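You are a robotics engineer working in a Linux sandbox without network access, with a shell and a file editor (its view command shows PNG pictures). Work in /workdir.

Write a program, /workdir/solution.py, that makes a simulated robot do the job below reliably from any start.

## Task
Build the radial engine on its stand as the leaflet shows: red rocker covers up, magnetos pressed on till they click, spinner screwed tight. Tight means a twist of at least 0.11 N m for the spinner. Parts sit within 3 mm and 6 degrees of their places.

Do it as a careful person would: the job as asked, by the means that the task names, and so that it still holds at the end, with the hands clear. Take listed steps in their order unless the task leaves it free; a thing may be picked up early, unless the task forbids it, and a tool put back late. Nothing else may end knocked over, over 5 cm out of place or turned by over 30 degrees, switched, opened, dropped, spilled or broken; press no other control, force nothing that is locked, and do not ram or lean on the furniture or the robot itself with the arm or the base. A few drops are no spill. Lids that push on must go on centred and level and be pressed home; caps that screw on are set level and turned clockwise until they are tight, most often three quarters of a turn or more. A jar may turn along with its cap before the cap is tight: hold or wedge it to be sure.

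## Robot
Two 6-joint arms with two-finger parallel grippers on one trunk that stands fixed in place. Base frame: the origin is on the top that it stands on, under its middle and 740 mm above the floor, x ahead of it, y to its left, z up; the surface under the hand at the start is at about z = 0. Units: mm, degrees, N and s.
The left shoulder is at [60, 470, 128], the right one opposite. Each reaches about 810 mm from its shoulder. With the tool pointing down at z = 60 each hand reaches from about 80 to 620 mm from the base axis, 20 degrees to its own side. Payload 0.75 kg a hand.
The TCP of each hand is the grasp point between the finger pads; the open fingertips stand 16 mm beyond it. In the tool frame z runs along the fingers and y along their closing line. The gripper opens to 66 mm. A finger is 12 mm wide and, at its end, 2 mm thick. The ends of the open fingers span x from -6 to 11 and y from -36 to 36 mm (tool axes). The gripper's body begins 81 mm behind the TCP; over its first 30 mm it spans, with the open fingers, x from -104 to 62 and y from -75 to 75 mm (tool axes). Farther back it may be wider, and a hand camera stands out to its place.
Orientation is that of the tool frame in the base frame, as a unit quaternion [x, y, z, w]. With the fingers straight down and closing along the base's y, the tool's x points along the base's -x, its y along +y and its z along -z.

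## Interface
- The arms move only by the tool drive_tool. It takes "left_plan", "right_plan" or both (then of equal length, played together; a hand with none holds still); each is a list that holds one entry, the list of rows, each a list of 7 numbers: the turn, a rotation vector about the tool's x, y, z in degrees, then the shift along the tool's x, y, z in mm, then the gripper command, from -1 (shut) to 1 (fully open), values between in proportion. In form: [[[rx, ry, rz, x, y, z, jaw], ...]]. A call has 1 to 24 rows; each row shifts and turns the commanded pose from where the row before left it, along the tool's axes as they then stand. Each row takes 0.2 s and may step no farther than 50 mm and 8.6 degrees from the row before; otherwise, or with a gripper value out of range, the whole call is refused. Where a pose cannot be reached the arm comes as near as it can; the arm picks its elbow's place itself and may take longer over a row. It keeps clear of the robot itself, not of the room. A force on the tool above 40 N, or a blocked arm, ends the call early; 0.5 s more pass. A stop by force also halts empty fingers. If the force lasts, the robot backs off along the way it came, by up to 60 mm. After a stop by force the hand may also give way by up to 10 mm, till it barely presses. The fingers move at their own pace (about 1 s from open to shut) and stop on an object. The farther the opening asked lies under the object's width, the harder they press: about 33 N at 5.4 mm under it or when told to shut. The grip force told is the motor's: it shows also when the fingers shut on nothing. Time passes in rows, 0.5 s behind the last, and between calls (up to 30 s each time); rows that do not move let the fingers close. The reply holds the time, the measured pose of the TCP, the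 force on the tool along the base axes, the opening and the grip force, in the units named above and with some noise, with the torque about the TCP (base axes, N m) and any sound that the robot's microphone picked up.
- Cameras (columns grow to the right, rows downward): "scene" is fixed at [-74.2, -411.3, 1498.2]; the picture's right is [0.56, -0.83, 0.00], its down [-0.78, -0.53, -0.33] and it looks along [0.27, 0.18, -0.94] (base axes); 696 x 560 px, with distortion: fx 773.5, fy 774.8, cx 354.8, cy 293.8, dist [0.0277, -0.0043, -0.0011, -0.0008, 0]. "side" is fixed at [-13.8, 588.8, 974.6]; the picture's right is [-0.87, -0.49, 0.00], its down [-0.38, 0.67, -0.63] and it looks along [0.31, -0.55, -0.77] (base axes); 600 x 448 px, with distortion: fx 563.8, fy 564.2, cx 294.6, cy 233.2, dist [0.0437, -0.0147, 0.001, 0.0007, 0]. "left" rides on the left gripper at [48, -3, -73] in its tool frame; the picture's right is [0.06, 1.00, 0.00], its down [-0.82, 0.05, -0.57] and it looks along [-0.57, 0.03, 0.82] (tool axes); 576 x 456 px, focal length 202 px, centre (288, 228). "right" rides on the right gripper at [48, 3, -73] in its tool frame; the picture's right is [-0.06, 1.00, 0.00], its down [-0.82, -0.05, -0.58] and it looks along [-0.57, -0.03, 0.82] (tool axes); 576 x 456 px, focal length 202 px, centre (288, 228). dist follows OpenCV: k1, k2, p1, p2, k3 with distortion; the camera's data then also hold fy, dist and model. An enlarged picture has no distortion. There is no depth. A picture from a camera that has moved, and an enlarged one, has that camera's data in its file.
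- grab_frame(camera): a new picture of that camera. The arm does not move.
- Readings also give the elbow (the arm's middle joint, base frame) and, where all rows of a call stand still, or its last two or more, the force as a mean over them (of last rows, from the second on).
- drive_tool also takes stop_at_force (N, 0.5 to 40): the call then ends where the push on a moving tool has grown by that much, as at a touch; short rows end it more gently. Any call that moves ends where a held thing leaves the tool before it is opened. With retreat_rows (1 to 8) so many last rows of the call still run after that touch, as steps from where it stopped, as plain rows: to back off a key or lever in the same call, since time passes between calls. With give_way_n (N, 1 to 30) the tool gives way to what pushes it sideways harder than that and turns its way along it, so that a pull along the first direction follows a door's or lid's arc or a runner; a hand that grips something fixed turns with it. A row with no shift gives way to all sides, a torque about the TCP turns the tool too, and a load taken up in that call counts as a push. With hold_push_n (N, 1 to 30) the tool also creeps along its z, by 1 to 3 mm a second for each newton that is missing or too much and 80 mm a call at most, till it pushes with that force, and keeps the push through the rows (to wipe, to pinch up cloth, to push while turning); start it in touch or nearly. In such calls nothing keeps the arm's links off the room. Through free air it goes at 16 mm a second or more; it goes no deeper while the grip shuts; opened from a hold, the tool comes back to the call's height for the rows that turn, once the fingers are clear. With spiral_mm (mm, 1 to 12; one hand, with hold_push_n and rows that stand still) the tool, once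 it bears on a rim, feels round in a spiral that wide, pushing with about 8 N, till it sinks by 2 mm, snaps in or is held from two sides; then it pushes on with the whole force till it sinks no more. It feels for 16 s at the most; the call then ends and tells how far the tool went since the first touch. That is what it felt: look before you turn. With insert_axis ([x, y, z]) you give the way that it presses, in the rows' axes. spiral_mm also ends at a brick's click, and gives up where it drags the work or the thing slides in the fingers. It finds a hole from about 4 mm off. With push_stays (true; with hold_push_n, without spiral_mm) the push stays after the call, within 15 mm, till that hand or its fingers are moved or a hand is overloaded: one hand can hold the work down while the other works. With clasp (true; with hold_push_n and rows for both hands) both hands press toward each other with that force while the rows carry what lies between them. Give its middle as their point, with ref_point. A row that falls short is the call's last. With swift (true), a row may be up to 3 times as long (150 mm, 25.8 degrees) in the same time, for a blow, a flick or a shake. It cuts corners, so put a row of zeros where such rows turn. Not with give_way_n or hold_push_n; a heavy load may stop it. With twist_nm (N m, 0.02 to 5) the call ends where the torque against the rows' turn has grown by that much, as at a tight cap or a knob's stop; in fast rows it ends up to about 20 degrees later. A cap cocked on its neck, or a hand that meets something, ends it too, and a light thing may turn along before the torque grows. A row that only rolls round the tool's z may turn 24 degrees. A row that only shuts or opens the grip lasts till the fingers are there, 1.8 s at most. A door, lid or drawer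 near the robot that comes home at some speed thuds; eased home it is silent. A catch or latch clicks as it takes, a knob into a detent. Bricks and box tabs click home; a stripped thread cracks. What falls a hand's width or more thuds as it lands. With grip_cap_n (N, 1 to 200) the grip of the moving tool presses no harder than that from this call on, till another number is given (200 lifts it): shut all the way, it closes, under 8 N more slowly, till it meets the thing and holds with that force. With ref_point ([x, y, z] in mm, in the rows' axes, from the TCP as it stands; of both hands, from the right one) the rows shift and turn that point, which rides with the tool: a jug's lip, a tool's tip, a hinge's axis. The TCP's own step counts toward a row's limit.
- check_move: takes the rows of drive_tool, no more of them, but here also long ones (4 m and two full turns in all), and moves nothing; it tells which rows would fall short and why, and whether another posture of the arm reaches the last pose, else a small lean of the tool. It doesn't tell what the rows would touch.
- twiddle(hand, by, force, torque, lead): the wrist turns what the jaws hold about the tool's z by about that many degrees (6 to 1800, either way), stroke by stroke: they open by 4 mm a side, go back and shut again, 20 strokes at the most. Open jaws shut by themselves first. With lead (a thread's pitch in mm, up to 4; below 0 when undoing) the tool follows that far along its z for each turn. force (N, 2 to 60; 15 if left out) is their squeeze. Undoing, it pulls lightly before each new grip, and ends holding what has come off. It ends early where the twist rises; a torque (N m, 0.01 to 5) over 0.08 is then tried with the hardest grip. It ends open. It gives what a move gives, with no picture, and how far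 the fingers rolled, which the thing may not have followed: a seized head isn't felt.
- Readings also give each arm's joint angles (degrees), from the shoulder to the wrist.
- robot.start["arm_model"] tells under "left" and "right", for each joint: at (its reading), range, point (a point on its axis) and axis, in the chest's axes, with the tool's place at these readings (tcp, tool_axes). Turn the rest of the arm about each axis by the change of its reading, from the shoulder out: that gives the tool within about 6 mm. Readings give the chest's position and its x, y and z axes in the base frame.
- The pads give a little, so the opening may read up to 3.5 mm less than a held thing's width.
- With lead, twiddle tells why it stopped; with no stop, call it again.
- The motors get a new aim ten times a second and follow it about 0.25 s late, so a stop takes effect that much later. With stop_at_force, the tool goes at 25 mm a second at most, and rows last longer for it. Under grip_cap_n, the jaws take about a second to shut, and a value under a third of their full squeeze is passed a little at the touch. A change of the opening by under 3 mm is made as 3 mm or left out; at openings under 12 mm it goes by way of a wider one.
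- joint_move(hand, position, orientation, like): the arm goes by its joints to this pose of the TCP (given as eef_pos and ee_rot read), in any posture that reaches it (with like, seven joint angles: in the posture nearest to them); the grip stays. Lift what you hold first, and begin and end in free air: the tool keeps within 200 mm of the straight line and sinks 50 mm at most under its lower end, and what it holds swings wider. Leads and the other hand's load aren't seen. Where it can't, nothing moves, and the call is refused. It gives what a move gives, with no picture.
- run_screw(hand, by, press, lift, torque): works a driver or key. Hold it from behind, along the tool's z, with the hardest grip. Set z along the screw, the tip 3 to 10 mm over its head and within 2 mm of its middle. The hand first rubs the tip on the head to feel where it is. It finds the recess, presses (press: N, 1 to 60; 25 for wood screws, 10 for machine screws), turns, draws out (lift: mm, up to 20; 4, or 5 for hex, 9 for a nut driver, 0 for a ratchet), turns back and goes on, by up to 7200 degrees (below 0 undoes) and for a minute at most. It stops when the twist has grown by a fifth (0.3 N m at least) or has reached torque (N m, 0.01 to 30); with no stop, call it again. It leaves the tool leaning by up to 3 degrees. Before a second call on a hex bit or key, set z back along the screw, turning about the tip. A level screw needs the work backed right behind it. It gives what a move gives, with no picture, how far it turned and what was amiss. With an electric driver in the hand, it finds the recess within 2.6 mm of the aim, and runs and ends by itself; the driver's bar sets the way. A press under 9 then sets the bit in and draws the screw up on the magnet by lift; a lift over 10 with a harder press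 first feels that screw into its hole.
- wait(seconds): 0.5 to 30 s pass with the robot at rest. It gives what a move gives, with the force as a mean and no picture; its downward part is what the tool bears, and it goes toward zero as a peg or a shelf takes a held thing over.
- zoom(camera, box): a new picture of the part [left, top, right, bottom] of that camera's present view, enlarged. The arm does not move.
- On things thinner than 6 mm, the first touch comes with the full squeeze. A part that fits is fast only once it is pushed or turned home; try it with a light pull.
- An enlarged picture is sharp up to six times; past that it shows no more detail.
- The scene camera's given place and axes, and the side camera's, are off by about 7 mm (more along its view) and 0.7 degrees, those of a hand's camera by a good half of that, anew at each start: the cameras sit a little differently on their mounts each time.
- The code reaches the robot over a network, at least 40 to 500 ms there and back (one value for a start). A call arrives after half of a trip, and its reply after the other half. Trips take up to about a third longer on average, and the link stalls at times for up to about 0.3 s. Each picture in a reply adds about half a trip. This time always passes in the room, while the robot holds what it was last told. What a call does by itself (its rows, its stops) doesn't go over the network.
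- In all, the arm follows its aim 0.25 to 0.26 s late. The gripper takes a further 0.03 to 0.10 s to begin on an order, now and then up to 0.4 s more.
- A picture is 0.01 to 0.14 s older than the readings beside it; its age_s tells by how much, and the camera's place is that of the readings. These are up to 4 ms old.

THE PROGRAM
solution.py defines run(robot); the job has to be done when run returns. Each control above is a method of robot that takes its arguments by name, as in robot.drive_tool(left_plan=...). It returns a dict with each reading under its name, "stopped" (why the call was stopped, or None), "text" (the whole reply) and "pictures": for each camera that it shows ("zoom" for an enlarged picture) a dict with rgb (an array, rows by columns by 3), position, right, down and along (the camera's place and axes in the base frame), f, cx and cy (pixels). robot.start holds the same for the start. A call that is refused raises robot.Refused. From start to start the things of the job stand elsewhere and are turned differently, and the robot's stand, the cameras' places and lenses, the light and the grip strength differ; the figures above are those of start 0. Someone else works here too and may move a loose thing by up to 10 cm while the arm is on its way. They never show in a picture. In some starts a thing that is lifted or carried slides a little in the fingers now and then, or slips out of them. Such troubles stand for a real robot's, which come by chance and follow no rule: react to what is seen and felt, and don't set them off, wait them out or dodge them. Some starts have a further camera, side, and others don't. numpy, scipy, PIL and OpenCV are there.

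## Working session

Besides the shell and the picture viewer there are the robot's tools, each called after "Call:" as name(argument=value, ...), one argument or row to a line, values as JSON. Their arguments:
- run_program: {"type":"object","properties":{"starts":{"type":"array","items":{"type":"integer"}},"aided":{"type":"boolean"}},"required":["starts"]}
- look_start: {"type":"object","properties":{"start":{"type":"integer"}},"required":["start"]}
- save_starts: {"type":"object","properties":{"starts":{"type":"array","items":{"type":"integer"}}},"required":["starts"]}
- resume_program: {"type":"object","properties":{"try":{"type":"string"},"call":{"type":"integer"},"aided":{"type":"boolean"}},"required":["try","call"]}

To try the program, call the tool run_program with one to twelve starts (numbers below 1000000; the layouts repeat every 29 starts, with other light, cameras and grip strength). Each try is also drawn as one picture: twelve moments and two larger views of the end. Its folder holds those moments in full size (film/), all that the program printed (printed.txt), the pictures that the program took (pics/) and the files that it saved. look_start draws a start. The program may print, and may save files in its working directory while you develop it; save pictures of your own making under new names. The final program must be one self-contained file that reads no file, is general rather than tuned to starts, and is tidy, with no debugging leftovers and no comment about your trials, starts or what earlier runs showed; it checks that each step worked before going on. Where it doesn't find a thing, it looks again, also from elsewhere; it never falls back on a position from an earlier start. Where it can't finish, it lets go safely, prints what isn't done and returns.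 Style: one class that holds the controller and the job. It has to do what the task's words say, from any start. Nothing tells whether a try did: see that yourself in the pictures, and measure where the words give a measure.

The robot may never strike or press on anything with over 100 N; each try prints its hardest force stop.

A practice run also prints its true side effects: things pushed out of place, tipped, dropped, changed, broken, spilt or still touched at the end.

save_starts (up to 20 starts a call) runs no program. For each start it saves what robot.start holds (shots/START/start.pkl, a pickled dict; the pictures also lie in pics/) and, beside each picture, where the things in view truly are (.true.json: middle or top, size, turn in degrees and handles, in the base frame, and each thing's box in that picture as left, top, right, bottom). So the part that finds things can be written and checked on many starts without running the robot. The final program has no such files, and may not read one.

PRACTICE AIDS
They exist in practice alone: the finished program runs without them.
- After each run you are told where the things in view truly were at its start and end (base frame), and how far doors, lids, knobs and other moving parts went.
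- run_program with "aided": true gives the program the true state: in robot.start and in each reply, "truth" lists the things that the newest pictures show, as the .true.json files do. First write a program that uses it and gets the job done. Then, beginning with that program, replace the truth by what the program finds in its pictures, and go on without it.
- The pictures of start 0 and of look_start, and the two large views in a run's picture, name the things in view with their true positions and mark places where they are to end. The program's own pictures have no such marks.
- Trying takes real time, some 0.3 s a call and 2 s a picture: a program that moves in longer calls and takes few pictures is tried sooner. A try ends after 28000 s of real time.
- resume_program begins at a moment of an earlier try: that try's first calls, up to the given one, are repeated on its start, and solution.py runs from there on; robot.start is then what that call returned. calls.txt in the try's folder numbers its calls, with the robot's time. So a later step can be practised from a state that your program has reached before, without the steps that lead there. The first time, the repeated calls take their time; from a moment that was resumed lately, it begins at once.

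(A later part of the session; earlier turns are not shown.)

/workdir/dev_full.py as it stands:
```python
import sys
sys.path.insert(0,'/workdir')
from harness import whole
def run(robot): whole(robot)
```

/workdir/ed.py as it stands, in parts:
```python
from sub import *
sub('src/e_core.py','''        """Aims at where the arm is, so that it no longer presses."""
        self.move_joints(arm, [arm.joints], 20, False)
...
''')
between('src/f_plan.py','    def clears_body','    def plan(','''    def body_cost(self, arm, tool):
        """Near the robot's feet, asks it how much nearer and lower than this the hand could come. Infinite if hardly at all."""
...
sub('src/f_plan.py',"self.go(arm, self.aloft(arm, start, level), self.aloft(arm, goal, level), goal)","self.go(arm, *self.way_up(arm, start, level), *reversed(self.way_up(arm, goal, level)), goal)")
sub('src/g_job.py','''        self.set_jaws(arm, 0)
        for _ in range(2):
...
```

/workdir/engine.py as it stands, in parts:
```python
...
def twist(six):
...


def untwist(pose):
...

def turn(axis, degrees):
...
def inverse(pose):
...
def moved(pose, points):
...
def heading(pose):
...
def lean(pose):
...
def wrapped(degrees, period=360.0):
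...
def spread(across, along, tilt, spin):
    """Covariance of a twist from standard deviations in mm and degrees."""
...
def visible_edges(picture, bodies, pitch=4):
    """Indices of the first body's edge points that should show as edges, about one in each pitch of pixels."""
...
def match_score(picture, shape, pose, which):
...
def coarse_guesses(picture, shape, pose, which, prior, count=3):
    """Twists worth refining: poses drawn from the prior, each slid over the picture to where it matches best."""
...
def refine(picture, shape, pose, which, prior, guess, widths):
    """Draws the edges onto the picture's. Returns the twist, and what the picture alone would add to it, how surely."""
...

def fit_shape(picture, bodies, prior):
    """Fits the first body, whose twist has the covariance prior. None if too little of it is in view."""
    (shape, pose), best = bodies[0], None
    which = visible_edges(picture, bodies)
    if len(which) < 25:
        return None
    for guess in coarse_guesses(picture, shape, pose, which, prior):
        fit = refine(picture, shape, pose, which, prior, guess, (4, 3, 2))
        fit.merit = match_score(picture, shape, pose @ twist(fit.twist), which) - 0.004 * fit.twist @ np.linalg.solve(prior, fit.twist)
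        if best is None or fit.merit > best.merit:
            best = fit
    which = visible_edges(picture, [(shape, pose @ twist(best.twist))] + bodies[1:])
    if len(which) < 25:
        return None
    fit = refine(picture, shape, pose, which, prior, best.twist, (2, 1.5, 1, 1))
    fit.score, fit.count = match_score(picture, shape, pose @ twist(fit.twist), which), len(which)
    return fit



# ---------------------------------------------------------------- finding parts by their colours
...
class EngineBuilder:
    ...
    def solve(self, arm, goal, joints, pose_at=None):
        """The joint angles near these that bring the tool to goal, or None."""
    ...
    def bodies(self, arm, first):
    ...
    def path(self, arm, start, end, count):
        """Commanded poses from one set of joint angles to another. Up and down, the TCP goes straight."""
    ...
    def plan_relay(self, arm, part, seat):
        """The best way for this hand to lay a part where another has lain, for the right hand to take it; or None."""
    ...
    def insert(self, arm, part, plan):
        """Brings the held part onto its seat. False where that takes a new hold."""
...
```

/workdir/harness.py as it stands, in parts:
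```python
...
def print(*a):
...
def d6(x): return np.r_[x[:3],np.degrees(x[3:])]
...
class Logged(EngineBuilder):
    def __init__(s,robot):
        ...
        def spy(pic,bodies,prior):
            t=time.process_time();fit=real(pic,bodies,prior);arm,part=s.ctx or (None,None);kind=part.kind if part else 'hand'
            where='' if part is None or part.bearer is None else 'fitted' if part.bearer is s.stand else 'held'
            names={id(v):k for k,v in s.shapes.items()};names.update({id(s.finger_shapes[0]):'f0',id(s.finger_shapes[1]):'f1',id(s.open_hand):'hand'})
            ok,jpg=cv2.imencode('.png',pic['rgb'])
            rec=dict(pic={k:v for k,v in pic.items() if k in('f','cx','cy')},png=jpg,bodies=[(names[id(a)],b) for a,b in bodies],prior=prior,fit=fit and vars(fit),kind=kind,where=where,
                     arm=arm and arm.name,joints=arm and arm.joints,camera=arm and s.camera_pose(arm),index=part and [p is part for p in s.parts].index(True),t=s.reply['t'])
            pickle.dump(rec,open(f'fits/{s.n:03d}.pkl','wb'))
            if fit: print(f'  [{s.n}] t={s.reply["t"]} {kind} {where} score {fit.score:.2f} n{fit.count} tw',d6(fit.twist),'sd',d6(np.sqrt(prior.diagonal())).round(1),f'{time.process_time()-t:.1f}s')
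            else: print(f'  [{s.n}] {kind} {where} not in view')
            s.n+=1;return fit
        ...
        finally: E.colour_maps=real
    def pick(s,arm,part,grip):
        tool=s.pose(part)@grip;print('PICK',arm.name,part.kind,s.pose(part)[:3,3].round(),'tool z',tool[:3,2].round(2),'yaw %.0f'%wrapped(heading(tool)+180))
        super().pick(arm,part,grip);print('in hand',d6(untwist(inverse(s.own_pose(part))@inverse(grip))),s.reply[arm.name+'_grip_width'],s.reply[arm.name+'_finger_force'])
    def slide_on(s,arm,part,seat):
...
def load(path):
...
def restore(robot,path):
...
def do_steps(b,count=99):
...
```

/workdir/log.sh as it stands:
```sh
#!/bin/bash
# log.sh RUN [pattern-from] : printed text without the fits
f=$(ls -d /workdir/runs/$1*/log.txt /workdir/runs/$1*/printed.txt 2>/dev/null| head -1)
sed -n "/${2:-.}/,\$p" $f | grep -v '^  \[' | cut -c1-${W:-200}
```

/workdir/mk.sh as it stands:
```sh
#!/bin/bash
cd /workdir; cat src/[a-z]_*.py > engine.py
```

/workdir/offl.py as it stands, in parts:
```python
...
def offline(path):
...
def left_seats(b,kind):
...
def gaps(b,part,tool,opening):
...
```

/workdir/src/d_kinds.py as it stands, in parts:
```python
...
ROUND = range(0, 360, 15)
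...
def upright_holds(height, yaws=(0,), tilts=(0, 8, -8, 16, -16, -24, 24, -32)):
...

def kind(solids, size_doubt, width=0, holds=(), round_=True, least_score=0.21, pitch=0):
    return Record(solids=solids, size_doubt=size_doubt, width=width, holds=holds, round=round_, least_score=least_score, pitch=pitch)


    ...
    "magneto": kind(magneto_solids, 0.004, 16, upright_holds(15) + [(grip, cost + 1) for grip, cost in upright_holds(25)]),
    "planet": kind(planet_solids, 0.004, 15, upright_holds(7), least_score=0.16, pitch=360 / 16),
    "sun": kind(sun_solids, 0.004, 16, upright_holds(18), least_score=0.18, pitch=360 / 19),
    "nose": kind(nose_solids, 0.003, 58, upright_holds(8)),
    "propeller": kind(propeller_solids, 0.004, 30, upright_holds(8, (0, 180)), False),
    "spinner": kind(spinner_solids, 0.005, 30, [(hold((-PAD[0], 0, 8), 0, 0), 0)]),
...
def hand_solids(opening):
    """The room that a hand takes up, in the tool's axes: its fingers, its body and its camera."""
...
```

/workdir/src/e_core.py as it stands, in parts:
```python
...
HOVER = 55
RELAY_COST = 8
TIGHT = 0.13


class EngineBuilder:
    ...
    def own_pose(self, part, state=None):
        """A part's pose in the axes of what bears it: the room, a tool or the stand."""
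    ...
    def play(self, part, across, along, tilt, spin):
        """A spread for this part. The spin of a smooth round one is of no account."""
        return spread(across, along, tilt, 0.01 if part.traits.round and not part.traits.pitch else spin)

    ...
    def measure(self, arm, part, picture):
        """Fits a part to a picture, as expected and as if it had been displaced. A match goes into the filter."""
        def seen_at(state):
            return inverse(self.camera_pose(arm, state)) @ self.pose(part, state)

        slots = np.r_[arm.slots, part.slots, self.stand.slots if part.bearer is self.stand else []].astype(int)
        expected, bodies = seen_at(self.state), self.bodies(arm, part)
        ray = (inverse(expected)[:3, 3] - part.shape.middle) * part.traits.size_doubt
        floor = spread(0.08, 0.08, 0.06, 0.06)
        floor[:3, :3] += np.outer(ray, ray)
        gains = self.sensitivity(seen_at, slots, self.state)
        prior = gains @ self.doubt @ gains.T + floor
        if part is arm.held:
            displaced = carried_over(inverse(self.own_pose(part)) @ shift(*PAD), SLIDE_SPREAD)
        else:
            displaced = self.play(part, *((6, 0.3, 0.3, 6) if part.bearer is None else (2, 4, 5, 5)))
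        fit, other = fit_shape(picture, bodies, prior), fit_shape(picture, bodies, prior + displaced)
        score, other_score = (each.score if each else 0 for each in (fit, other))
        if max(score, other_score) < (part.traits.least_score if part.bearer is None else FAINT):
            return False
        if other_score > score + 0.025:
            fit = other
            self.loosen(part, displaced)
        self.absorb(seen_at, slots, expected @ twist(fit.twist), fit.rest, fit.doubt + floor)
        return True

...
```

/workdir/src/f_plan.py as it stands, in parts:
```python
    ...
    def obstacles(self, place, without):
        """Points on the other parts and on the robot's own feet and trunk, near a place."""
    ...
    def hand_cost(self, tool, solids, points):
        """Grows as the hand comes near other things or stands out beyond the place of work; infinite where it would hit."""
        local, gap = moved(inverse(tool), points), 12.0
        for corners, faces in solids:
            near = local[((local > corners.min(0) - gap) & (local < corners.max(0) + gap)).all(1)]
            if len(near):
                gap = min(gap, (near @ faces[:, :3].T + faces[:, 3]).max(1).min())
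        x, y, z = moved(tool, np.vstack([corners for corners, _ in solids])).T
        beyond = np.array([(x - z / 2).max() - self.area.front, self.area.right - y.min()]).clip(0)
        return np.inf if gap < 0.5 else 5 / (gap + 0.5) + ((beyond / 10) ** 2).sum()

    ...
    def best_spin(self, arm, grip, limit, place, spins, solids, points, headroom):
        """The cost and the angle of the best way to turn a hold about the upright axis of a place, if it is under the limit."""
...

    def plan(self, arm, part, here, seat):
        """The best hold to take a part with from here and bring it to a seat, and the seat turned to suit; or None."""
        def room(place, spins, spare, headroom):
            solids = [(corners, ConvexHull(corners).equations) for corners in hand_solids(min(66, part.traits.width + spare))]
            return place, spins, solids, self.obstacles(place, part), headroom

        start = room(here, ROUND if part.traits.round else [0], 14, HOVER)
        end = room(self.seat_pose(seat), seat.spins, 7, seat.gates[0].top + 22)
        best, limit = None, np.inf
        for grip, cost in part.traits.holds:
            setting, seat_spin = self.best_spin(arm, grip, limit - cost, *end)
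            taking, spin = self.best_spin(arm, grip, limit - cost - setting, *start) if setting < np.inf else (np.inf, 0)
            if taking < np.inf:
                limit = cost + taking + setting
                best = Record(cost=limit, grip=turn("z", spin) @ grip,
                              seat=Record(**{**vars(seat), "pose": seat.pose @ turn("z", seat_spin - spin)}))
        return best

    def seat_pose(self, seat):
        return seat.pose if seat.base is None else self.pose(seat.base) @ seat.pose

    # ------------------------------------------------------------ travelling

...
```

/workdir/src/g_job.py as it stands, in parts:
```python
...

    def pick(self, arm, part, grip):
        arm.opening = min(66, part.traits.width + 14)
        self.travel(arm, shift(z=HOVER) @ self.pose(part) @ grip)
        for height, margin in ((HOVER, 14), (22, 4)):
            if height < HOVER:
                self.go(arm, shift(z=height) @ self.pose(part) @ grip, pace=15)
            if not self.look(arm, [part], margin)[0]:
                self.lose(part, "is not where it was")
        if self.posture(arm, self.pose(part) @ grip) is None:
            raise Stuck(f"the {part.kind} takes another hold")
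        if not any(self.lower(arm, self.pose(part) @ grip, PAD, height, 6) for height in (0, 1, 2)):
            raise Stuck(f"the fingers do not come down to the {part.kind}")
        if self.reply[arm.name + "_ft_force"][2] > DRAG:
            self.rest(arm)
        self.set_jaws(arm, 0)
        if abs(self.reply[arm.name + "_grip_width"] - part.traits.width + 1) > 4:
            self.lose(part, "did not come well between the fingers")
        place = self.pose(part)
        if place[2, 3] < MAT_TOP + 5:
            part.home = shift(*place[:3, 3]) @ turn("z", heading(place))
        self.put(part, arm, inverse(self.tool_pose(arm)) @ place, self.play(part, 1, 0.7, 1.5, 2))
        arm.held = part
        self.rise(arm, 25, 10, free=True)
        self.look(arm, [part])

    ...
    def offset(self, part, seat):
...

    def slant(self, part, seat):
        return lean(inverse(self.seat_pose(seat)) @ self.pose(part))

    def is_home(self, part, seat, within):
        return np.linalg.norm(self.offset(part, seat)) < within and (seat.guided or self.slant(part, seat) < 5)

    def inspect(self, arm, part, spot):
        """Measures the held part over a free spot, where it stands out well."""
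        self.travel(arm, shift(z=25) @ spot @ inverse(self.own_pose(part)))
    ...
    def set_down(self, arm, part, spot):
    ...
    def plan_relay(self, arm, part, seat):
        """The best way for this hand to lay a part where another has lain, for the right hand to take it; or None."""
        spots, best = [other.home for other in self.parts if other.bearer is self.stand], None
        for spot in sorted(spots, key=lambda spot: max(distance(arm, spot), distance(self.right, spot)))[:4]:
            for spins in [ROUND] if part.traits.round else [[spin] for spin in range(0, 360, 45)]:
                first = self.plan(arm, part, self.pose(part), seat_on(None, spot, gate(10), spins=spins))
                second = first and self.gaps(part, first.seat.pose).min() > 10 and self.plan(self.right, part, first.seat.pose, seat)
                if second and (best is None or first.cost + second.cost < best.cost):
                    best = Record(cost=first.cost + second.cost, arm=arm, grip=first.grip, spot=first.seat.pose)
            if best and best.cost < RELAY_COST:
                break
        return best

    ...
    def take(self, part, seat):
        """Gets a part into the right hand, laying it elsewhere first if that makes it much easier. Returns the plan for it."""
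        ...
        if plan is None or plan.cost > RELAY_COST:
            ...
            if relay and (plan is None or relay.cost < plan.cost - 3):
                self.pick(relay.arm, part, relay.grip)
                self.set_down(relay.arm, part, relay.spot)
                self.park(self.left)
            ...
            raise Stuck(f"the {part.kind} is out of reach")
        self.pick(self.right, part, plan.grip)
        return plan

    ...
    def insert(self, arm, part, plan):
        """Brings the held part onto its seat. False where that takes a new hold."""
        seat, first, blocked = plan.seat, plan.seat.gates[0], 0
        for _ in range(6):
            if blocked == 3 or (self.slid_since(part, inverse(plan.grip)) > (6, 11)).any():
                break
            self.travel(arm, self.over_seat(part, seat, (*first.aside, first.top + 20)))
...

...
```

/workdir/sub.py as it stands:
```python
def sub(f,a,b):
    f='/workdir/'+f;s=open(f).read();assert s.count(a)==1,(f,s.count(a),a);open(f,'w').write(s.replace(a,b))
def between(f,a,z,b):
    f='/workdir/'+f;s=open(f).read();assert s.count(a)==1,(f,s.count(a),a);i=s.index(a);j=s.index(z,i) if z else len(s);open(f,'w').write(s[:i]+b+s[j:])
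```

```bash
cd /workdir; cat > t25.py <<'E'
from offl import *
for run in sys.argv[1:]:
    print(run);n=0
    for f in sorted(glob.glob(f'runs/{run}/fits/*.pkl')):
        r=pickle.load(open(f,'rb'))
        if r['kind']!='propeller' or not r['fit']: continue
        n+=1
        if n%2: continue
        r=load(f)
        if any(b[0]=='spinner' and np.linalg.norm(b[1][:3,3]-r['bodies'][0][1][:3,3])<60 for b in r['bodies']): continue
        out=[]
        for extra in (0,5,10):
            g=fit_shape(r['pic'],r['B'],r['prior']+spread(0.01,.01,.01,extra+.01))
            out.append('%.2f %5.1f'%(g.score,np.degrees(g.twist[5])) if g else '-')
        print(f[-7:-4],r['t'],r['where'].ljust(6),'old %.2f %5.1f'%(r['fit']['score'],np.degrees(r['fit']['twist'][5])),' | '.join(out))
E
python t25.py 032_start31 032_start34  | cut -c1-170
```

```text
032_start31
029 87.0        old 0.53   2.4 0.50   2.5 | 0.50   2.5 | 0.50   2.5
347 1376.8        old 0.51  -1.3 0.54  -1.5 | 0.54  -1.5 | 0.54  -1.5
349 1380.0        old 0.52  -0.6 0.51  -0.8 | 0.51  -0.8 | 0.51  -0.8
351 1390.3 held   old 0.48  -0.5 0.49  -0.5 | 0.49  -0.5 | 0.49  -0.5
353 1397.1 held   old 0.50  -0.2 0.50   0.0 | 0.50   0.0 | 0.50   0.0
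355 1430.3        old 0.57  -3.9 0.55   6.2 | 0.56   6.2 | 0.55   6.2
357 1433.0        old 0.54  -1.1 0.52  10.0 | 0.52   9.9 | 0.52  10.0
359 1443.7 held   old 0.46  -0.3 0.41  -1.2 | 0.41   0.3 | 0.47  11.3
361 1450.4 held   old 0.47   0.1 0.42  -2.2 | 0.42  -2.3 | 0.42  -2.3
367 1479.3 held   old 0.44   1.1 0.38   2.0 | 0.38   2.0 | 0.38   2.0
371 1486.3 fitted old 0.26   1.4 0.17   5.6 | 0.17   5.6 | 0.17   5.6
373 1486.3 fitted old 0.37  -0.2 0.31   1.3 | 0.32  -0.6 | 0.31   1.3
032_start34
029 60.1        old 0.57   3.0 0.56   3.4 | 0.56   3.4 | 0.56   3.4
355 987.1        old 0.59   4.1 0.58   4.0 | 0.58   4.0 | 0.58   4.0
357 989.0        old 0.57  -4.3 0.57   6.9 | 0.57   6.9 | 0.57   6.9
359 996.5 held   old 0.51  -2.1 0.46  -0.8 | 0.46   2.7 | 0.46   2.7
361 1001.0 held   old 0.52  -0.7 0.47  -0.1 | 0.48  -0.0 | 0.47   3.0
363 1026.9        old 0.63  -4.4 0.61   6.6 | 0.61   6.6 | 0.61   6.6
365 1028.8        old 0.57  -0.8 0.55  10.4 | 0.55  10.4 | 0.55  10.4
367 1036.0 held   old 0.52  -0.5 0.46  -1.8 | 0.46  -1.8 | 0.46  -1.9
369 1044.9 held   old 0.53   0.1 0.47   0.9 | 0.47   0.6 | 0.47   0.9
375 1060.8 held   old 0.53   0.9 0.45   1.2 | 0.45   4.7 | 0.45   4.8
379 1065.5 fitted old 0.33   0.8 0.38  12.4 | 0.38  12.4 | 0.38  12.4
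381 1065.5 fitted old 0.47   0.7 0.40   5.9 | 0.39   5.9 | 0.39 -11.8
```

```bash
cd /workdir; cp engine.py /tmp/engine_old.py; python - <<'E'
from sub import *
between('src/c_vision.py','def fit_shape',None,'''def fit_shape(picture, bodies, prior):
    """Fits the first body, whose twist has the covariance prior. None if too little of it is in view."""
    def merit(guess):
        return match_score(picture, shape, pose @ twist(guess), which) - 0.004 * guess @ np.linalg.solve(prior, guess)

    shape, pose = bodies[0]
    which = visible_edges(picture, bodies)
    if len(which) < 25:
        return None
    best = max((refine(picture, shape, pose, which, prior, guess, (4, 3, 2)).twist
                for guess in coarse_guesses(picture, shape, pose, which, prior)), key=merit)
    spins = np.linspace(-3, 3, 61) * np.degrees(np.sqrt(prior[5, 5]))
    best = max((untwist(twist(best) @ turn("z", spin)) for spin in spins), key=merit)
    which = visible_edges(picture, [(shape, pose @ twist(best))] + bodies[1:])
    if len(which) < 25:
        return None
    fit = refine(picture, shape, pose, which, prior, best, (2, 1.5, 1, 1))
    fit.score = match_score(picture, shape, pose @ twist(fit.twist), which)
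    return fit
''')
sub('harness.py',"score {fit.score:.2f} n{fit.count} tw","score {fit.score:.2f} tw")
E
./mk.sh; grep -n "\.count\b" src/*.py; python t25.py 032_start31 032_start34  | cut -c1-170
cat > t26.py <<'E'
from offl import *
import importlib.util,collections
sp=importlib.util.spec_from_file_location('old','/tmp/engine_old.py');O=importlib.util.module_from_spec(sp);sp.loader.exec_module(O)
for run in sys.argv[1:]:
    n=0
    for f in sorted(glob.glob(f'runs/{run}/fits/*.pkl')):
        r=load(f)
        if not r['fit'] or r['kind']=='propeller': continue
        a=O.fit_shape(r['pic'],r['B'],r['prior']);b=fit_shape(r['pic'],r['B'],r['prior']);n+=1
        if a and b and (np.abs(d6(a.twist-b.twist))>[.3,.3,.5,.7,.7,.7]).any(): print(f[-7:-4],r['kind'],r['where'],'%.2f %.2f'%(a.score,b.score),d6(a.twist),d6(b.twist),'sd %.1f'%np.degrees(np.sqrt(r['prior'][5,5])))
    print(run,n)
E
python t26.py 032_start39 | cut -c1-170
```

```text
032_start31
029 87.0        old 0.53   2.4 0.50   2.5 | 0.50   2.5 | 0.50   2.5
347 1376.8        old 0.51  -1.3 0.54  -1.5 | 0.54  -1.5 | 0.54  -1.5
349 1380.0        old 0.52  -0.6 0.51  -0.8 | 0.51  -0.8 | 0.51  -0.8
351 1390.3 held   old 0.48  -0.5 0.49  -0.5 | 0.49  -0.5 | 0.49  -0.5
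353 1397.1 held   old 0.50  -0.2 0.50   0.0 | 0.50   0.0 | 0.50   0.0
355 1430.3        old 0.57  -3.9 0.55   6.2 | 0.56   6.2 | 0.55   6.2
357 1433.0        old 0.54  -1.1 0.52  10.0 | 0.52   9.9 | 0.52  10.0
359 1443.7 held   old 0.46  -0.3 0.41  -1.2 | 0.47  11.3 | 0.47  11.3
361 1450.4 held   old 0.47   0.1 0.42   0.2 | 0.47  11.5 | 0.47  11.5
367 1479.3 held   old 0.44   1.1 0.38   2.0 | 0.38   2.0 | 0.38   2.0
371 1486.3 fitted old 0.26   1.4 0.17   5.6 | 0.31  23.3 | 0.31  23.3
373 1486.3 fitted old 0.37  -0.2 0.31  -0.1 | 0.33  10.6 | 0.39  22.9
032_start34
029 60.1        old 0.57   3.0 0.56   3.4 | 0.56   3.4 | 0.56   3.4
355 987.1        old 0.59   4.1 0.58   4.0 | 0.58   4.0 | 0.58   4.0
357 989.0        old 0.57  -4.3 0.57   6.9 | 0.57   6.9 | 0.57   6.9
359 996.5 held   old 0.51  -2.1 0.52   8.7 | 0.51   8.7 | 0.52   8.7
361 1001.0 held   old 0.52  -0.7 0.55  10.7 | 0.55  10.7 | 0.55  10.7
363 1026.9        old 0.63  -4.4 0.61   6.6 | 0.61   6.6 | 0.61   6.6
365 1028.8        old 0.57  -0.8 0.55  10.4 | 0.55  10.4 | 0.55  10.4
367 1036.0 held   old 0.52  -0.5 0.46  -0.9 | 0.53  10.8 | 0.52  10.8
369 1044.9 held   old 0.53   0.1 0.47   0.9 | 0.53  11.3 | 0.54  11.3
375 1060.8 held   old 0.53   0.9 0.44   1.2 | 0.52  12.3 | 0.52  12.3
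379 1065.5 fitted old 0.33   0.8 0.38  12.4 | 0.38  12.4 | 0.38  12.4
381 1065.5 fitted old 0.47   0.7 0.48  11.9 | 0.47  11.9 | 0.47  11.9
053 ring held 0.54 0.54 [ 0.61  0.33  3.45 -2.48 -2.58  1.76] [ 0.62  0.31  3.43 -2.45 -2.61  0.43] sd 3.5
059 ring held 0.45 0.45 [-0.16  0.03  0.6  -0.36 -0.2  -0.72] [-0.13 -0.01  0.53 -0.4  -0.2   0.31] sd 3.3
071 drum held 0.51 0.51 [-0.02  0.    0.    0.03  0.04  0.56] [-0.02  0.   -0.    0.03  0.05 -0.15] sd 3.0
153 cylinder held 0.28 0.30 [-2.01 -0.05  1.74  0.27  6.85  0.42] [-1.84 -0.06  1.96  0.18  5.32  0.41] sd 3.0
211 magneto held 0.50 0.50 [ 0.21 -0.13 -0.15  0.14 -0.17 -0.01] [ 0.21 -0.13 -0.14  0.13 -0.17  0.85] sd 3.0
213 magneto held 0.44 0.43 [ 0.02 -0.02 -0.04 -0.04  0.02 -0.37] [ 0.02 -0.01 -0.05 -0.04  0.02  0.37] sd 3.0
231 magneto held 0.44 0.44 [ 0.02  0.05 -0.02  0.1  -0.02 -0.72] [ 0.03  0.06  0.01  0.12 -0.02  1.64] sd 3.0
367 spinner held 0.53 0.55 [ 0.83 -0.39 -0.62 -0.07  0.32 -0.72] [ 0.81 -0.39 -0.37 -0.16 -0.29 -3.73] sd 3.0
032_start39 374
```

```bash
cd /workdir; python - <<'E'
from sub import *
# propeller spin
sub('src/d_kinds.py','''def kind(solids, size_doubt, width=0, holds=(), round_=True, least_score=0.21, pitch=0):
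    return Record(solids=solids, size_doubt=size_doubt, width=width, holds=holds, round=round_, least_score=least_score, pitch=pitch)
''','''def kind(solids, size_doubt, width=0, holds=(), round_=True, least_score=0.21, geared=False, twirl=0):
    """A kind of part: its width between the fingers, its holds with their costs, and how far it may spin unnoticed."""
    return Record(solids=solids, size_doubt=size_doubt, width=width, holds=holds, round=round_, least_score=least_score,
                  smooth=round_ and not geared, twirl=twirl)
''')
sub('src/d_kinds.py','pitch=360 / 16','geared=True');sub('src/d_kinds.py','pitch=360 / 19','geared=True')
sub('src/d_kinds.py','upright_holds(8, (0, 180)), False)','upright_holds(8, (0, 180)), False, twirl=10)')
sub('src/e_core.py','0.01 if part.traits.round and not part.traits.pitch else spin','0.01 if part.traits.smooth else spin')
sub('src/e_core.py','''        fit, other = fit_shape(picture, bodies, prior), fit_shape''','''        displaced = displaced + spread(0, 0, 0, part.traits.twirl)
        fit, other = fit_shape(picture, bodies, prior), fit_shape''')
sub('src/g_job.py','''    def slant(self, part, seat):
        return lean(inverse(self.seat_pose(seat)) @ self.pose(part))

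    def is_home(self, part, seat, within):
        return np.linalg.norm(self.offset(part, seat)) < within and (seat.guided or self.slant(part, seat) < 5)
''','''    def is_home(self, part, seat, within):
        pose = inverse(self.seat_pose(seat)) @ self.pose(part)
        return (np.linalg.norm(self.offset(part, seat)) < within and (seat.guided or lean(pose) < 5)
                and (part.traits.round or abs(heading(pose)) < 4.5))
''')
sub('src/g_job.py','''plan.seat.gates[0], 0
''','''plan.seat.gates[0], 0
        if part.traits.round:
            seat.pose = seat.pose @ turn("z", heading(plan.grip @ self.own_pose(part)))
''')
# hand cost
sub('src/f_plan.py','''        local, gap = moved(inverse(tool), points), 12.0
''','''        x, y, z = moved(tool, np.vstack([corners for corners, _ in solids])).T
        local, gap = moved(inverse(tool), points[points[:, 2] > z.min() - 0.5]), 12.0
''')
sub('src/f_plan.py','''        x, y, z = moved(tool, np.vstack([corners for corners, _ in solids])).T
        beyond''','''        beyond''')
between('src/f_plan.py','    def plan(self','    def seat_pose','''    def plan(self, arm, part, here, seat):
        """The best hold and opening to take a part with from here and bring it to a seat, and the seat turned to suit.
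        None if there is none."""
        def room(place, spins, spare, headroom):
            solids = [(corners, ConvexHull(corners).equations) for corners in hand_solids(min(66, part.traits.width + spare))]
            return place, spins, solids, self.obstacles(place, part), headroom

        starts = {spare: room(here, ROUND if part.traits.round else [0], spare, HOVER) for spare in SPARE_COSTS}
        end = room(self.seat_pose(seat), seat.spins, 7, seat.gates[0].top + 22)
        best, limit = None, np.inf
        for grip, hold_cost in part.traits.holds:
            setting, seat_spin = self.best_spin(arm, grip, limit - hold_cost, *end)
            for spare, start in starts.items():
                cost = hold_cost + setting + SPARE_COSTS[spare]
                taking, spin = self.best_spin(arm, grip, limit - cost, *start) if cost < limit else (np.inf, 0)
                if taking < np.inf:
                    limit = cost + taking
                    best = Record(cost=limit, grip=turn("z", spin) @ grip, opening=min(66, part.traits.width + spare),
                                  seat=Record(**{**vars(seat), "pose": seat.pose @ turn("z", seat_spin - spin)}))
        return best

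''')
sub('src/e_core.py','RELAY_COST = 8\n','RELAY_COST = 8\nSPARE_COSTS = {14: 0, 8: 1.5, 4: 4}\n')
sub('src/g_job.py','''    def pick(self, arm, part, grip):
        arm.opening = min(66, part.traits.width + 14)
''','''    def pick(self, arm, part, plan):
        arm.opening, grip = plan.opening, plan.grip
''')
sub('src/g_job.py','arm=arm, grip=first.grip, spot=first.seat.pose)','arm=arm, plan=first)')
sub('src/g_job.py','''self.pick(relay.arm, part, relay.grip)
                self.set_down(relay.arm, part, relay.spot)''','''self.pick(relay.arm, part, relay.plan)
                self.set_down(relay.arm, part, relay.plan.seat.pose)''')
sub('src/g_job.py','self.pick(self.right, part, plan.grip)','self.pick(self.right, part, plan)')
sub('harness.py','''    def pick(s,arm,part,grip):
''','''    def pick(s,arm,part,plan):
        grip=plan.grip
''')
sub('harness.py',"""'yaw %.0f'%wrapped(heading(tool)+180))
        super().pick(arm,part,grip)""","""'yaw %.0f'%wrapped(heading(tool)+180),'cost %.1f'%plan.cost,'opening',plan.opening)
        super().pick(arm,part,plan)""")
E
./mk.sh; grep -n "slant\|\.pitch" src/*.py harness.py; ./log.sh 032_start33 'checkpoint 4' | grep -v '^   s' | head -70; ls runs/032_start33/cp*
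```

```text
== checkpoint 4 call 314 t 408.3 real 418
STEP 5 cylinder
PICK right cylinder [409.  22.   8.] tool z [-0.04  0.24 -0.97] yaw 100
  lower to 0.0 -> True
in hand [ 0.46  0.01  0.53  0.4  -0.06  0.06] 27.0 26.4
  lower to 18.7 -> True
  lower to 18.8 -> True
  lower to 11.0 -> True
  lower to 4.0 -> True
  lower to -0.3 -> True
slid True [-0.03  0.05 -0.08 -0.01  0.15  0.06] [5.4, 3.0, -0.8] 27.0 453.4
left True [-0.05  0.17 -0.24 -0.11  0.26  0.09] [5.2, 2.6, -6.2] 33.8 459.1
== checkpoint 5 call 352 t 459.1 real 469
STEP 6 cylinder
PICK right cylinder [327. 104.   8.] tool z [-0.07  0.4  -0.91] yaw -80
  lower to 0.0 -> True
in hand [ 0.67  0.19 -4.79  0.09  0.08  0.05] 27.0 25.9
SLIDE cylinder [ 2.58 -0.16 -4.09  0.07 -0.08  0.08] 483.7
  lower to 18.7 -> True
  lower to 18.8 -> True
  lower to 11.0 -> True
  lower to 4.0 -> True
  lower to -0.3 -> True
slid True [-0.69 -0.62  0.28  0.09 -0.26 -0.17] [-0.4, 1.3, -0.6] 27.0 512.9
left True [ 0.02 -0.16 -0.   -0.16 -0.77 -0.14] [2.1, 1.8, -5.6] 33.8 518.4
== checkpoint 6 call 393 t 518.4 real 520
STEP 7 cylinder
!! Trying again: the cylinder is out of reach.
STEP 7 cylinder
!! Trying again: the cylinder is out of reach.
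STEP 7 cylinder
!! Trying again: the cylinder is out of reach.
STEP 7 cylinder
!! Trying again: the cylinder is out of reach.
STEP 7 cylinder
!! Trying again: the cylinder is out of reach.
STEP 7 cylinder
!! Trying again: the cylinder is out of reach.
STEP 7 cylinder
!! Giving up: the cylinder is out of reach. Not done: cylinder, cover, magneto, planet, sun, nose, propeller, spinner.
== checkpoint end call 1984 t 527.8 real 935
!! t 527.8 real 935
runs/032_start33/cp_0.pkl
runs/032_start33/cp_1.pkl
runs/032_start33/cp_2.pkl
runs/032_start33/cp_3.pkl
runs/032_start33/cp_4.pkl
runs/032_start33/cp_5.pkl
runs/032_start33/cp_6.pkl
runs/032_start33/cp_end.pkl
runs/032_start33/cp_start.pkl
```

```bash
cd /workdir; cat > t27.py <<'E'
from offl import *
b=offline('032_start33/cp_6.pkl');seats=left_seats(b,'cylinder')
for p in b.parts:
    if p.kind=='cylinder' and p.bearer is None:
        for s in seats:
            t=time.time();pl=b.plan(b.right,p,b.pose(p),s);print(b.pose(p)[:2,3].round(),round(heading(b.pose(p))),round(b.gaps(p,b.pose(p)).min(),1),pl and (round(pl.cost,1),pl.opening),'%.1fs'%(time.time()-t))
        r=b.plan_relay(b.left,p,seats[0]) or b.plan_relay(b.right,p,seats[0]);print(r and (r.arm.name,r.cost,r.plan.opening))
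E
python t27.py; cat > solution.py <<'E'
import sys; sys.path.insert(0,'/workdir')
from harness import *
def run(robot):
    b=restore(robot,'032_start33/cp_6.pkl');do_steps(b,2)
E
grep -n "checkpoint 16" runs/032_start31/log.txt
```

```text
[278.   1.] -80 7.4 (np.float64(7.4), 35) 0.2s
[278.   1.] -80 7.4 (np.float64(7.9), 35) 0.2s
('left', np.float64(7.95726044867866), 35)
[243.  -6.] -79 7.4 (np.float64(7.4), 35) 0.2s
[243.  -6.] -79 7.4 (np.float64(7.1), 35) 0.2s
('left', np.float64(7.924182758383521), 35)
926:== checkpoint 16 call 823 t 1345.0 real 1391
```

Call:
resume_program(
  try="032_start33",
  call=393,
)

```text
start 33: the program ran to its end; ended at 631 s after 87 calls; force stops 0; side effects: none; picture: runs/033_start33/film.png
truly, at the start (base frame, mm): engine stand middle [406.0, -173.0, 75.0], turned -88.0 degrees; exhaust ring middle [276.0, -421.0, 15.0], turned -91.0 degrees; cam drum middle [276.0, -421.0, 20.0], turned -91.0 degrees; engine cylinder middle [216.0, -8.0, 24.0], turned -80.0 degrees; engine cylinder middle [200.0, 85.0, 24.0], turned -80.0 degrees; engine cylinder middle [281.0, 3.0, 24.0], turned -80.0 degrees; engine cylinder middle [265.0, 96.0, 24.0], turned -80.0 degrees; engine cylinder middle [346.0, 14.0, 24.0], turned -80.0 degrees; engine cylinder middle [330.0, 107.0, 24.0], turned -80.0 degrees; engine cylinder middle [411.0, 25.0, 24.0], turned -80.0 degrees; front crankcase middle [426.0, -401.0, 23.0], turned -91.0 degrees; planet gear middle [320.0, -549.0, 14.0], turned -91.0 degrees; planet gear middle [368.0, -550.0, 14.0], turned -91.0 degrees; planet gear middle [416.0, -551.0, 14.0], turned -91.0 degrees; sun gear middle [464.0, -551.0, 19.0], turned -91.0 degrees; nose case middle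 [407.0, 121.0, 24.0], turned -80.0 degrees
truly, at the end (base frame, mm): engine stand middle [406.0, -173.0, 75.0], turned -88.0 degrees; exhaust ring middle [406.0, -173.0, 41.0], turned 18.0 degrees; cam drum middle [406.0, -173.0, 58.0], turned -28.0 degrees; engine cylinder middle [396.0, -232.0, 64.0], turned -99.0 degrees; engine cylinder middle [466.0, -171.0, 64.0], turned 2.0 degrees; engine cylinder middle [354.0, -201.0, 64.0], turned -152.0 degrees; engine cylinder middle [391.0, -116.0, 64.0], turned 106.0 degrees; engine cylinder middle [441.0, -125.0, 64.0], turned 54.0 degrees; engine cylinder middle [352.0, -149.0, 64.0], turned 156.0 degrees; engine cylinder middle [445.0, -218.0, 64.0], turned -49.0 degrees; front crankcase middle [426.0, -401.0, 23.0], turned -91.0 degrees; planet gear middle [320.0, -549.0, 14.0], turned -91.0 degrees; planet gear middle [368.0, -550.0, 14.0], turned -91.0 degrees; planet gear middle [416.0, -551.0, 14.0], turned -91.0 degrees; sun gear middle [464.0, -551.0, 19.0], turned -91.0 degrees; nose case middle [407.0, 121.0, 24.0], turned -80.0 degrees
```

```bash
cd /workdir; ./log.sh 033_start33 | grep -v '^   s'; cat > solution.py <<'E'
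import sys; sys.path.insert(0,'/workdir')
from harness import *
def run(robot):
    b=restore(robot,'032_start31/cp_16.pkl');real=b.insert;n=[0]
    def insert(arm,part,plan):
        n[0]+=1
        if n[0]>1: return real(arm,part,plan)
        keep=plan.seat.pose;plan.seat.pose=keep@turn('z',12);r=real(arm,part,plan);plan.seat.pose=keep;return r
    b.insert=insert;do_steps(b,2)
E
```

```text
STEP 7 cylinder
PICK right cylinder [243.  -6.   9.] tool z [ 0.2   0.35 -0.92] yaw -79 cost 7.1 opening 35
  lower to 0.0 -> True
in hand [ 0.31  0.79 -0.23  0.05  0.25  5.19] 28.5 26.4
  lower to 18.7 -> True
  lower to 18.8 -> True
  lower to 11.0 -> False
  lower to 18.7 -> True
  lower to 18.8 -> True
  lower to 11.0 -> True
  lower to 4.0 -> True
  lower to -0.3 -> True
slid True [-0.1  -0.27  0.21  0.05  0.2   0.51] [-2.3, -0.3, 1.3] 28.5 569.1
left True [-0.05  0.02  0.32 -0.28  0.12  1.23] [0.4, 0.6, -7.2] 33.4 574.4
== checkpoint 7 call 436 t 574.4 real 47
STEP 8 cylinder
PICK right cylinder [278.   1.   8.] tool z [-0.04  0.24 -0.97] yaw 100 cost 2.6 opening 41
  lower to 0.0 -> True
in hand [ 0.32  0.07 -0.83  0.43 -0.02  0.09] 27.0 25.9
  lower to 18.7 -> True
  lower to 18.8 -> True
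  lower to 11.0 -> False
  lower to 18.7 -> True
  lower to 18.8 -> True
  lower to 11.0 -> True
  lower to 4.0 -> True
  lower to -0.3 -> True
slid True [ 0.05 -0.46  0.32 -0.08  0.16  0.01] [3.7, 1.3, -3.0] 27.0 624.1
left True [ 0.25 -0.23 -0.08  0.03 -0.07 -0.13] [0.6, 0.2, -7.4] 33.8 629.4
== checkpoint 8 call 480 t 629.4 real 98
```

Call:
resume_program(
  try="032_start31",
  call=823,
)

```text
start 31: the program crashed; ended at 1555 s after 140 calls; force stops 0; side effects: none; picture: runs/034_start31/film.png
truly, at the start (base frame, mm): engine stand middle [324.0, -226.0, 75.0], turned -96.0 degrees; exhaust ring middle [275.0, -430.0, 15.0], turned -83.0 degrees; cam drum middle [275.0, -430.0, 20.0], turned -83.0 degrees; engine cylinder middle [218.0, -6.0, 24.0], turned -102.0 degrees; engine cylinder middle [238.0, 86.0, 24.0], turned -102.0 degrees; engine cylinder middle [282.0, -20.0, 24.0], turned -102.0 degrees; engine cylinder middle [302.0, 72.0, 24.0], turned -102.0 degrees; engine cylinder middle [346.0, -34.0, 24.0], turned -102.0 degrees; engine cylinder middle [367.0, 57.0, 24.0], turned -102.0 degrees; engine cylinder middle [411.0, -49.0, 24.0], turned -102.0 degrees; front crankcase middle [422.0, -391.0, 23.0], turned -83.0 degrees; planet gear middle [336.0, -552.0, 14.0], turned -83.0 degrees; planet gear middle [383.0, -546.0, 14.0], turned -83.0 degrees; planet gear middle [431.0, -541.0, 14.0], turned -83.0 degrees; sun gear middle [479.0, -535.0, 19.0], turned -83.0 degrees; nose case middle [443.0, 42.0, 24.0], turned -102.0 degrees
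truly, at the end (base frame, mm): engine stand middle [324.0, -226.0, 75.0], turned -96.0 degrees; exhaust ring middle [324.0, -226.0, 41.0], turned -56.0 degrees; cam drum middle [324.0, -226.0, 58.0], turned -69.0 degrees; engine cylinder middle [383.0, -232.0, 64.0], turned -6.0 degrees; engine cylinder middle [269.0, -246.0, 64.0], turned -160.0 degrees; engine cylinder middle [366.0, -184.0, 64.0], turned 46.0 degrees; engine cylinder middle [317.0, -167.0, 64.0], turned 97.0 degrees; engine cylinder middle [274.0, -195.0, 64.0], turned 148.0 degrees; engine cylinder middle [356.0, -276.0, 64.0], turned -58.0 degrees; engine cylinder middle [305.0, -282.0, 64.0], turned -109.0 degrees; front crankcase middle [322.0, -225.0, 85.0], turned -96.0 degrees; planet gear middle [313.0, -240.0, 94.0], turned -103.0 degrees; planet gear middle [317.0, -209.0, 94.0], turned -44.0 degrees; planet gear middle [341.0, -228.0, 94.0], turned 6.0 degrees; sun gear middle [324.0, -226.0, 99.0], turned -7.0 degrees; nose case middle [325.0, -225.0, 104.0], turned -63.0 degrees
Trying again: the propeller does not sit well.
Traceback (most recent call last):
  File "solution.py", line 9, in run
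    b.insert=insert;do_steps(b,2)
                    ~~~~~~~~^^^^^
  File "/workdir/harness.py", line 149, in do_steps
    seats=b.persist(functools.partial(b.fit_one,k,seats),7);count-=1
  File "/workdir/engine.py", line 1507, in persist
    return step()
  File "/workdir/harness.py", line 68, in fit_one
    i=sum(p.bearer is s.stand for p in s.parts);print('STEP',i,kind);r=super().fit_one(kind,seats);save(s,str(i));return r
                                                                                                   ~~~~^^^^^^^^^^
  File "/workdir/harness.py", line 130, in save
    pickle.dump((d,b.robot.start,b.robot.n),open(f'cp_{name}.pkl','wb'))
    ~~~~~~~~~~~^^^^^^^^^^^^^^^^^^^^^^^^^^^^^^^^^^^^^^^^^^^^^^^^^^^^^^^^^
AttributeError: Can't get local object 'run.<locals>.insert'
```

```bash
cd /workdir; ./log.sh 034_start31 | grep -v '^   s'; grep "propeller.*score" runs/034_start31/log.txt | tail -22
```

```text
STEP 17 propeller
PICK left propeller [333. 150.   8.] tool z [-0. -0. -1.] yaw 169 cost 0.8 opening 44
  lower to 0.0 -> True
in hand [ 0.19 -0.23 -0.78 -0.97  1.69 -0.13] 29.0 29.1
INSPECT [ 0.14  0.03 -0.08 -0.08  0.31 -0.06]
  lower to -8.0 -> False
PICK right propeller [202.  -3.   8.] tool z [ 0.  0. -1.] yaw 79 cost 0.8 opening 44
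  lower to 0.0 -> True
in hand [ 0.17  0.04 -0.54  0.29 -0.3   0.57] 29.0 28.8
  lower to 12.0 -> True
  lower to 4.0 -> True
  lower to -0.3 -> True
slid True [ 0.29 -0.24 -0.39  0.24  0.14 -0.38] [3.2, 3.2, 9.2] 29.0 1478.3
left False [ 0.55 -0.44 -0.17 -0.69 -0.05 11.18] [1.0, 2.0, -5.6] 36.8 1490.2
!! Trying again: the propeller does not sit well.
STEP 17 propeller
PICK right propeller [ 310. -217.  119.] tool z [-0.01 -0.01 -1.  ] yaw -82 cost 0.8 opening 44
  lower to 0.0 -> True
in hand [ 0.13  0.06  0.45  0.24 -0.73 -0.43] 29.0 28.4
  lower to 12.0 -> True
  lower to 4.0 -> True
  lower to -0.3 -> True
slid True [ 0.26 -0.34 -0.48  0.1   0.25 -0.25] [0.5, 1.4, 8.9] 29.0 1545.8
left True [-0.27  0.02  0.31  0.15 -0.27 -0.28] [2.3, 4.3, -4.3] 36.8 1551.7
  [360] t=1452.7 propeller held score 0.45 tw [ 0.16 -0.09  0.14 -0.35 -0.32 -0.01] sd [0.4 0.3 0.6 0.6 0.6 0.5] 0.2s
  [361] t=1452.7 propeller held score 0.45 tw [ 0.18 -0.1   0.13 -0.42 -0.37 -0.01] sd [ 4.2  1.1  4.   3.1  8.  10.5] 0.2s
  [368] t=1484.2 propeller fitted score 0.20 tw [ 0.48 -0.24 -0.14  0.02 -0.12 -0.84] sd [0.6 0.5 1.1 1.  1.  2. ] 0.2s
  [369] t=1484.2 propeller fitted score 0.43 tw [ 0.43 -0.35 -0.18 -0.57 -0.07 11.45] sd [ 2.1  2.1  4.2  5.1  5.1 11.4] 0.2s
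  [370] t=1484.2 propeller fitted score 0.41 tw [ 0.12 -0.25 -0.37 -0.05  0.05 -0.02] sd [0.3 0.1 0.7 0.4 0.4 0.1] 0.2s
  [371] t=1484.2 propeller fitted score 0.41 tw [ 0.12 -0.29 -0.64 -0.14  0.01  0.  ] sd [ 2.   2.   4.1  5.   5.  11.2] 0.2s
  [374] t=1490.2 propeller fitted score 0.46 tw [ 0.05  0.18  0.75 -0.02 -0.13 -0.53] sd [0.4 0.3 0.7 0.3 0.3 0.2] 0.1s
  [375] t=1490.2 propeller fitted score 0.45 tw [ 0.15  0.2   1.11  0.07 -0.23 -0.59] sd [ 2.   2.   4.1  5.   5.  11.2] 0.2s
  [376] t=1490.2 propeller fitted score 0.41 tw [ 0.3  -0.23  0.34 -0.03  0.06 -0.07] sd [0.3 0.1 0.7 0.3 0.2 0.1] 0.2s
  [377] t=1490.2 propeller fitted score 0.41 tw [ 0.41 -0.28  0.4  -0.23 -0.02 -0.07] sd [ 2.   2.   4.1  5.   5.  11.2] 0.2s
  [378] t=1501.1 propeller  score 0.44 tw [-1.19  0.09  1.71  0.53  0.07 -0.14] sd [1.2 1.2 1.2 1.  1.  2. ] 0.2s
  [379] t=1501.1 propeller  score 0.45 tw [-1.14  0.1   1.61  0.6   0.01 -0.15] sd [ 6.1  6.1  1.2  1.1  1.1 11.8] 0.2s
  [380] t=1503.9 propeller  score 0.49 tw [ 0.65  0.28 -0.09  0.07 -0.09  0.03] sd [0.4 0.4 0.7 0.5 0.3 0.1] 0.2s
  [381] t=1503.9 propeller  score 0.48 tw [ 0.66  0.28  0.    0.05 -0.17  0.04] sd [ 6.   6.   0.8  0.5  0.4 11.7] 0.2s
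  [382] t=1514.8 propeller held score 0.50 tw [-0.35  0.73 -1.29  0.05  0.67  0.4 ] sd [1.  1.  0.8 1.5 1.5 2. ] 0.2s
  [383] t=1514.8 propeller held score 0.49 tw [-0.28  0.75 -1.4   0.2   0.56  0.41] sd [ 4.3  1.5  4.1  3.4  8.1 10.6] 0.2s
  [384] t=1519.5 propeller held score 0.50 tw [ 0.11  0.01 -0.22  0.09  0.03  0.01] sd [0.4 0.3 0.6 0.6 0.6 0.5] 0.2s
  [385] t=1519.5 propeller held score 0.50 tw [ 0.14  0.02 -0.3   0.18  0.05  0.02] sd [ 4.2  1.1  4.   3.1  8.  10.5] 0.2s
  [392] t=1551.7 propeller fitted score 0.47 tw [-0.4   0.09  0.57  0.24 -0.23 -0.28] sd [0.6 0.5 1.1 1.  1.  2. ] 0.2s
  [393] t=1551.7 propeller fitted score 0.48 tw [-0.45  0.08  0.74  0.08 -0.28 -0.28] sd [ 2.1  2.1  4.2  5.1  5.1 11.4] 0.2s
  [394] t=1551.7 propeller fitted score 0.46 tw [ 0.02 -0.11 -0.13 -0.09 -0.05  0.01] sd [0.3 0.1 0.6 0.4 0.4 0.1] 0.2s
  [395] t=1551.7 propeller fitted score 0.46 tw [ 0.01 -0.14  0.07 -0.17 -0.29  0.01] sd [ 2.   2.   4.1  5.   5.  11.2] 0.2s
```

```bash
cd /workdir; cp dev_full.py solution.py; python - <<'E'
import glob,re,numpy as np,collections
D=collections.defaultdict(list)
for f in glob.glob('runs/03[12]*/log.txt'):
    kind=''
    for l in open(f):
        if l.startswith('STEP'): kind=l.split()[2]
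        m=re.match(r'(slid|left) (True|False) \[(.*?)\]',l)
        if m and kind in('cylinder','cover') and m[2]=='True': D[kind,m[1]].append([float(x) for x in m[3].split()])
for k,v in D.items(): v=np.abs(v);print(k,len(v),np.percentile(v,95,axis=0).round(1),v.max(0))
E
```

```text
('cylinder', 'slid') 123 [0.7 0.7 0.8 0.3 0.4 0.4] [1.03 0.83 1.74 0.57 0.55 0.7 ]
('cylinder', 'left') 123 [0.6 0.5 0.4 0.4 0.8 0.5] [0.73 0.71 0.85 0.76 3.53 1.04]
('cover', 'slid') 16 [0.4 0.6 0.8 0.7 0.4 0.6] [0.41 0.65 1.19 0.72 0.59 0.61]
('cover', 'left') 16 [0.3 0.6 0.6 0.7 0.1 0.8] [0.34 0.64 0.63 0.77 0.17 0.84]
```

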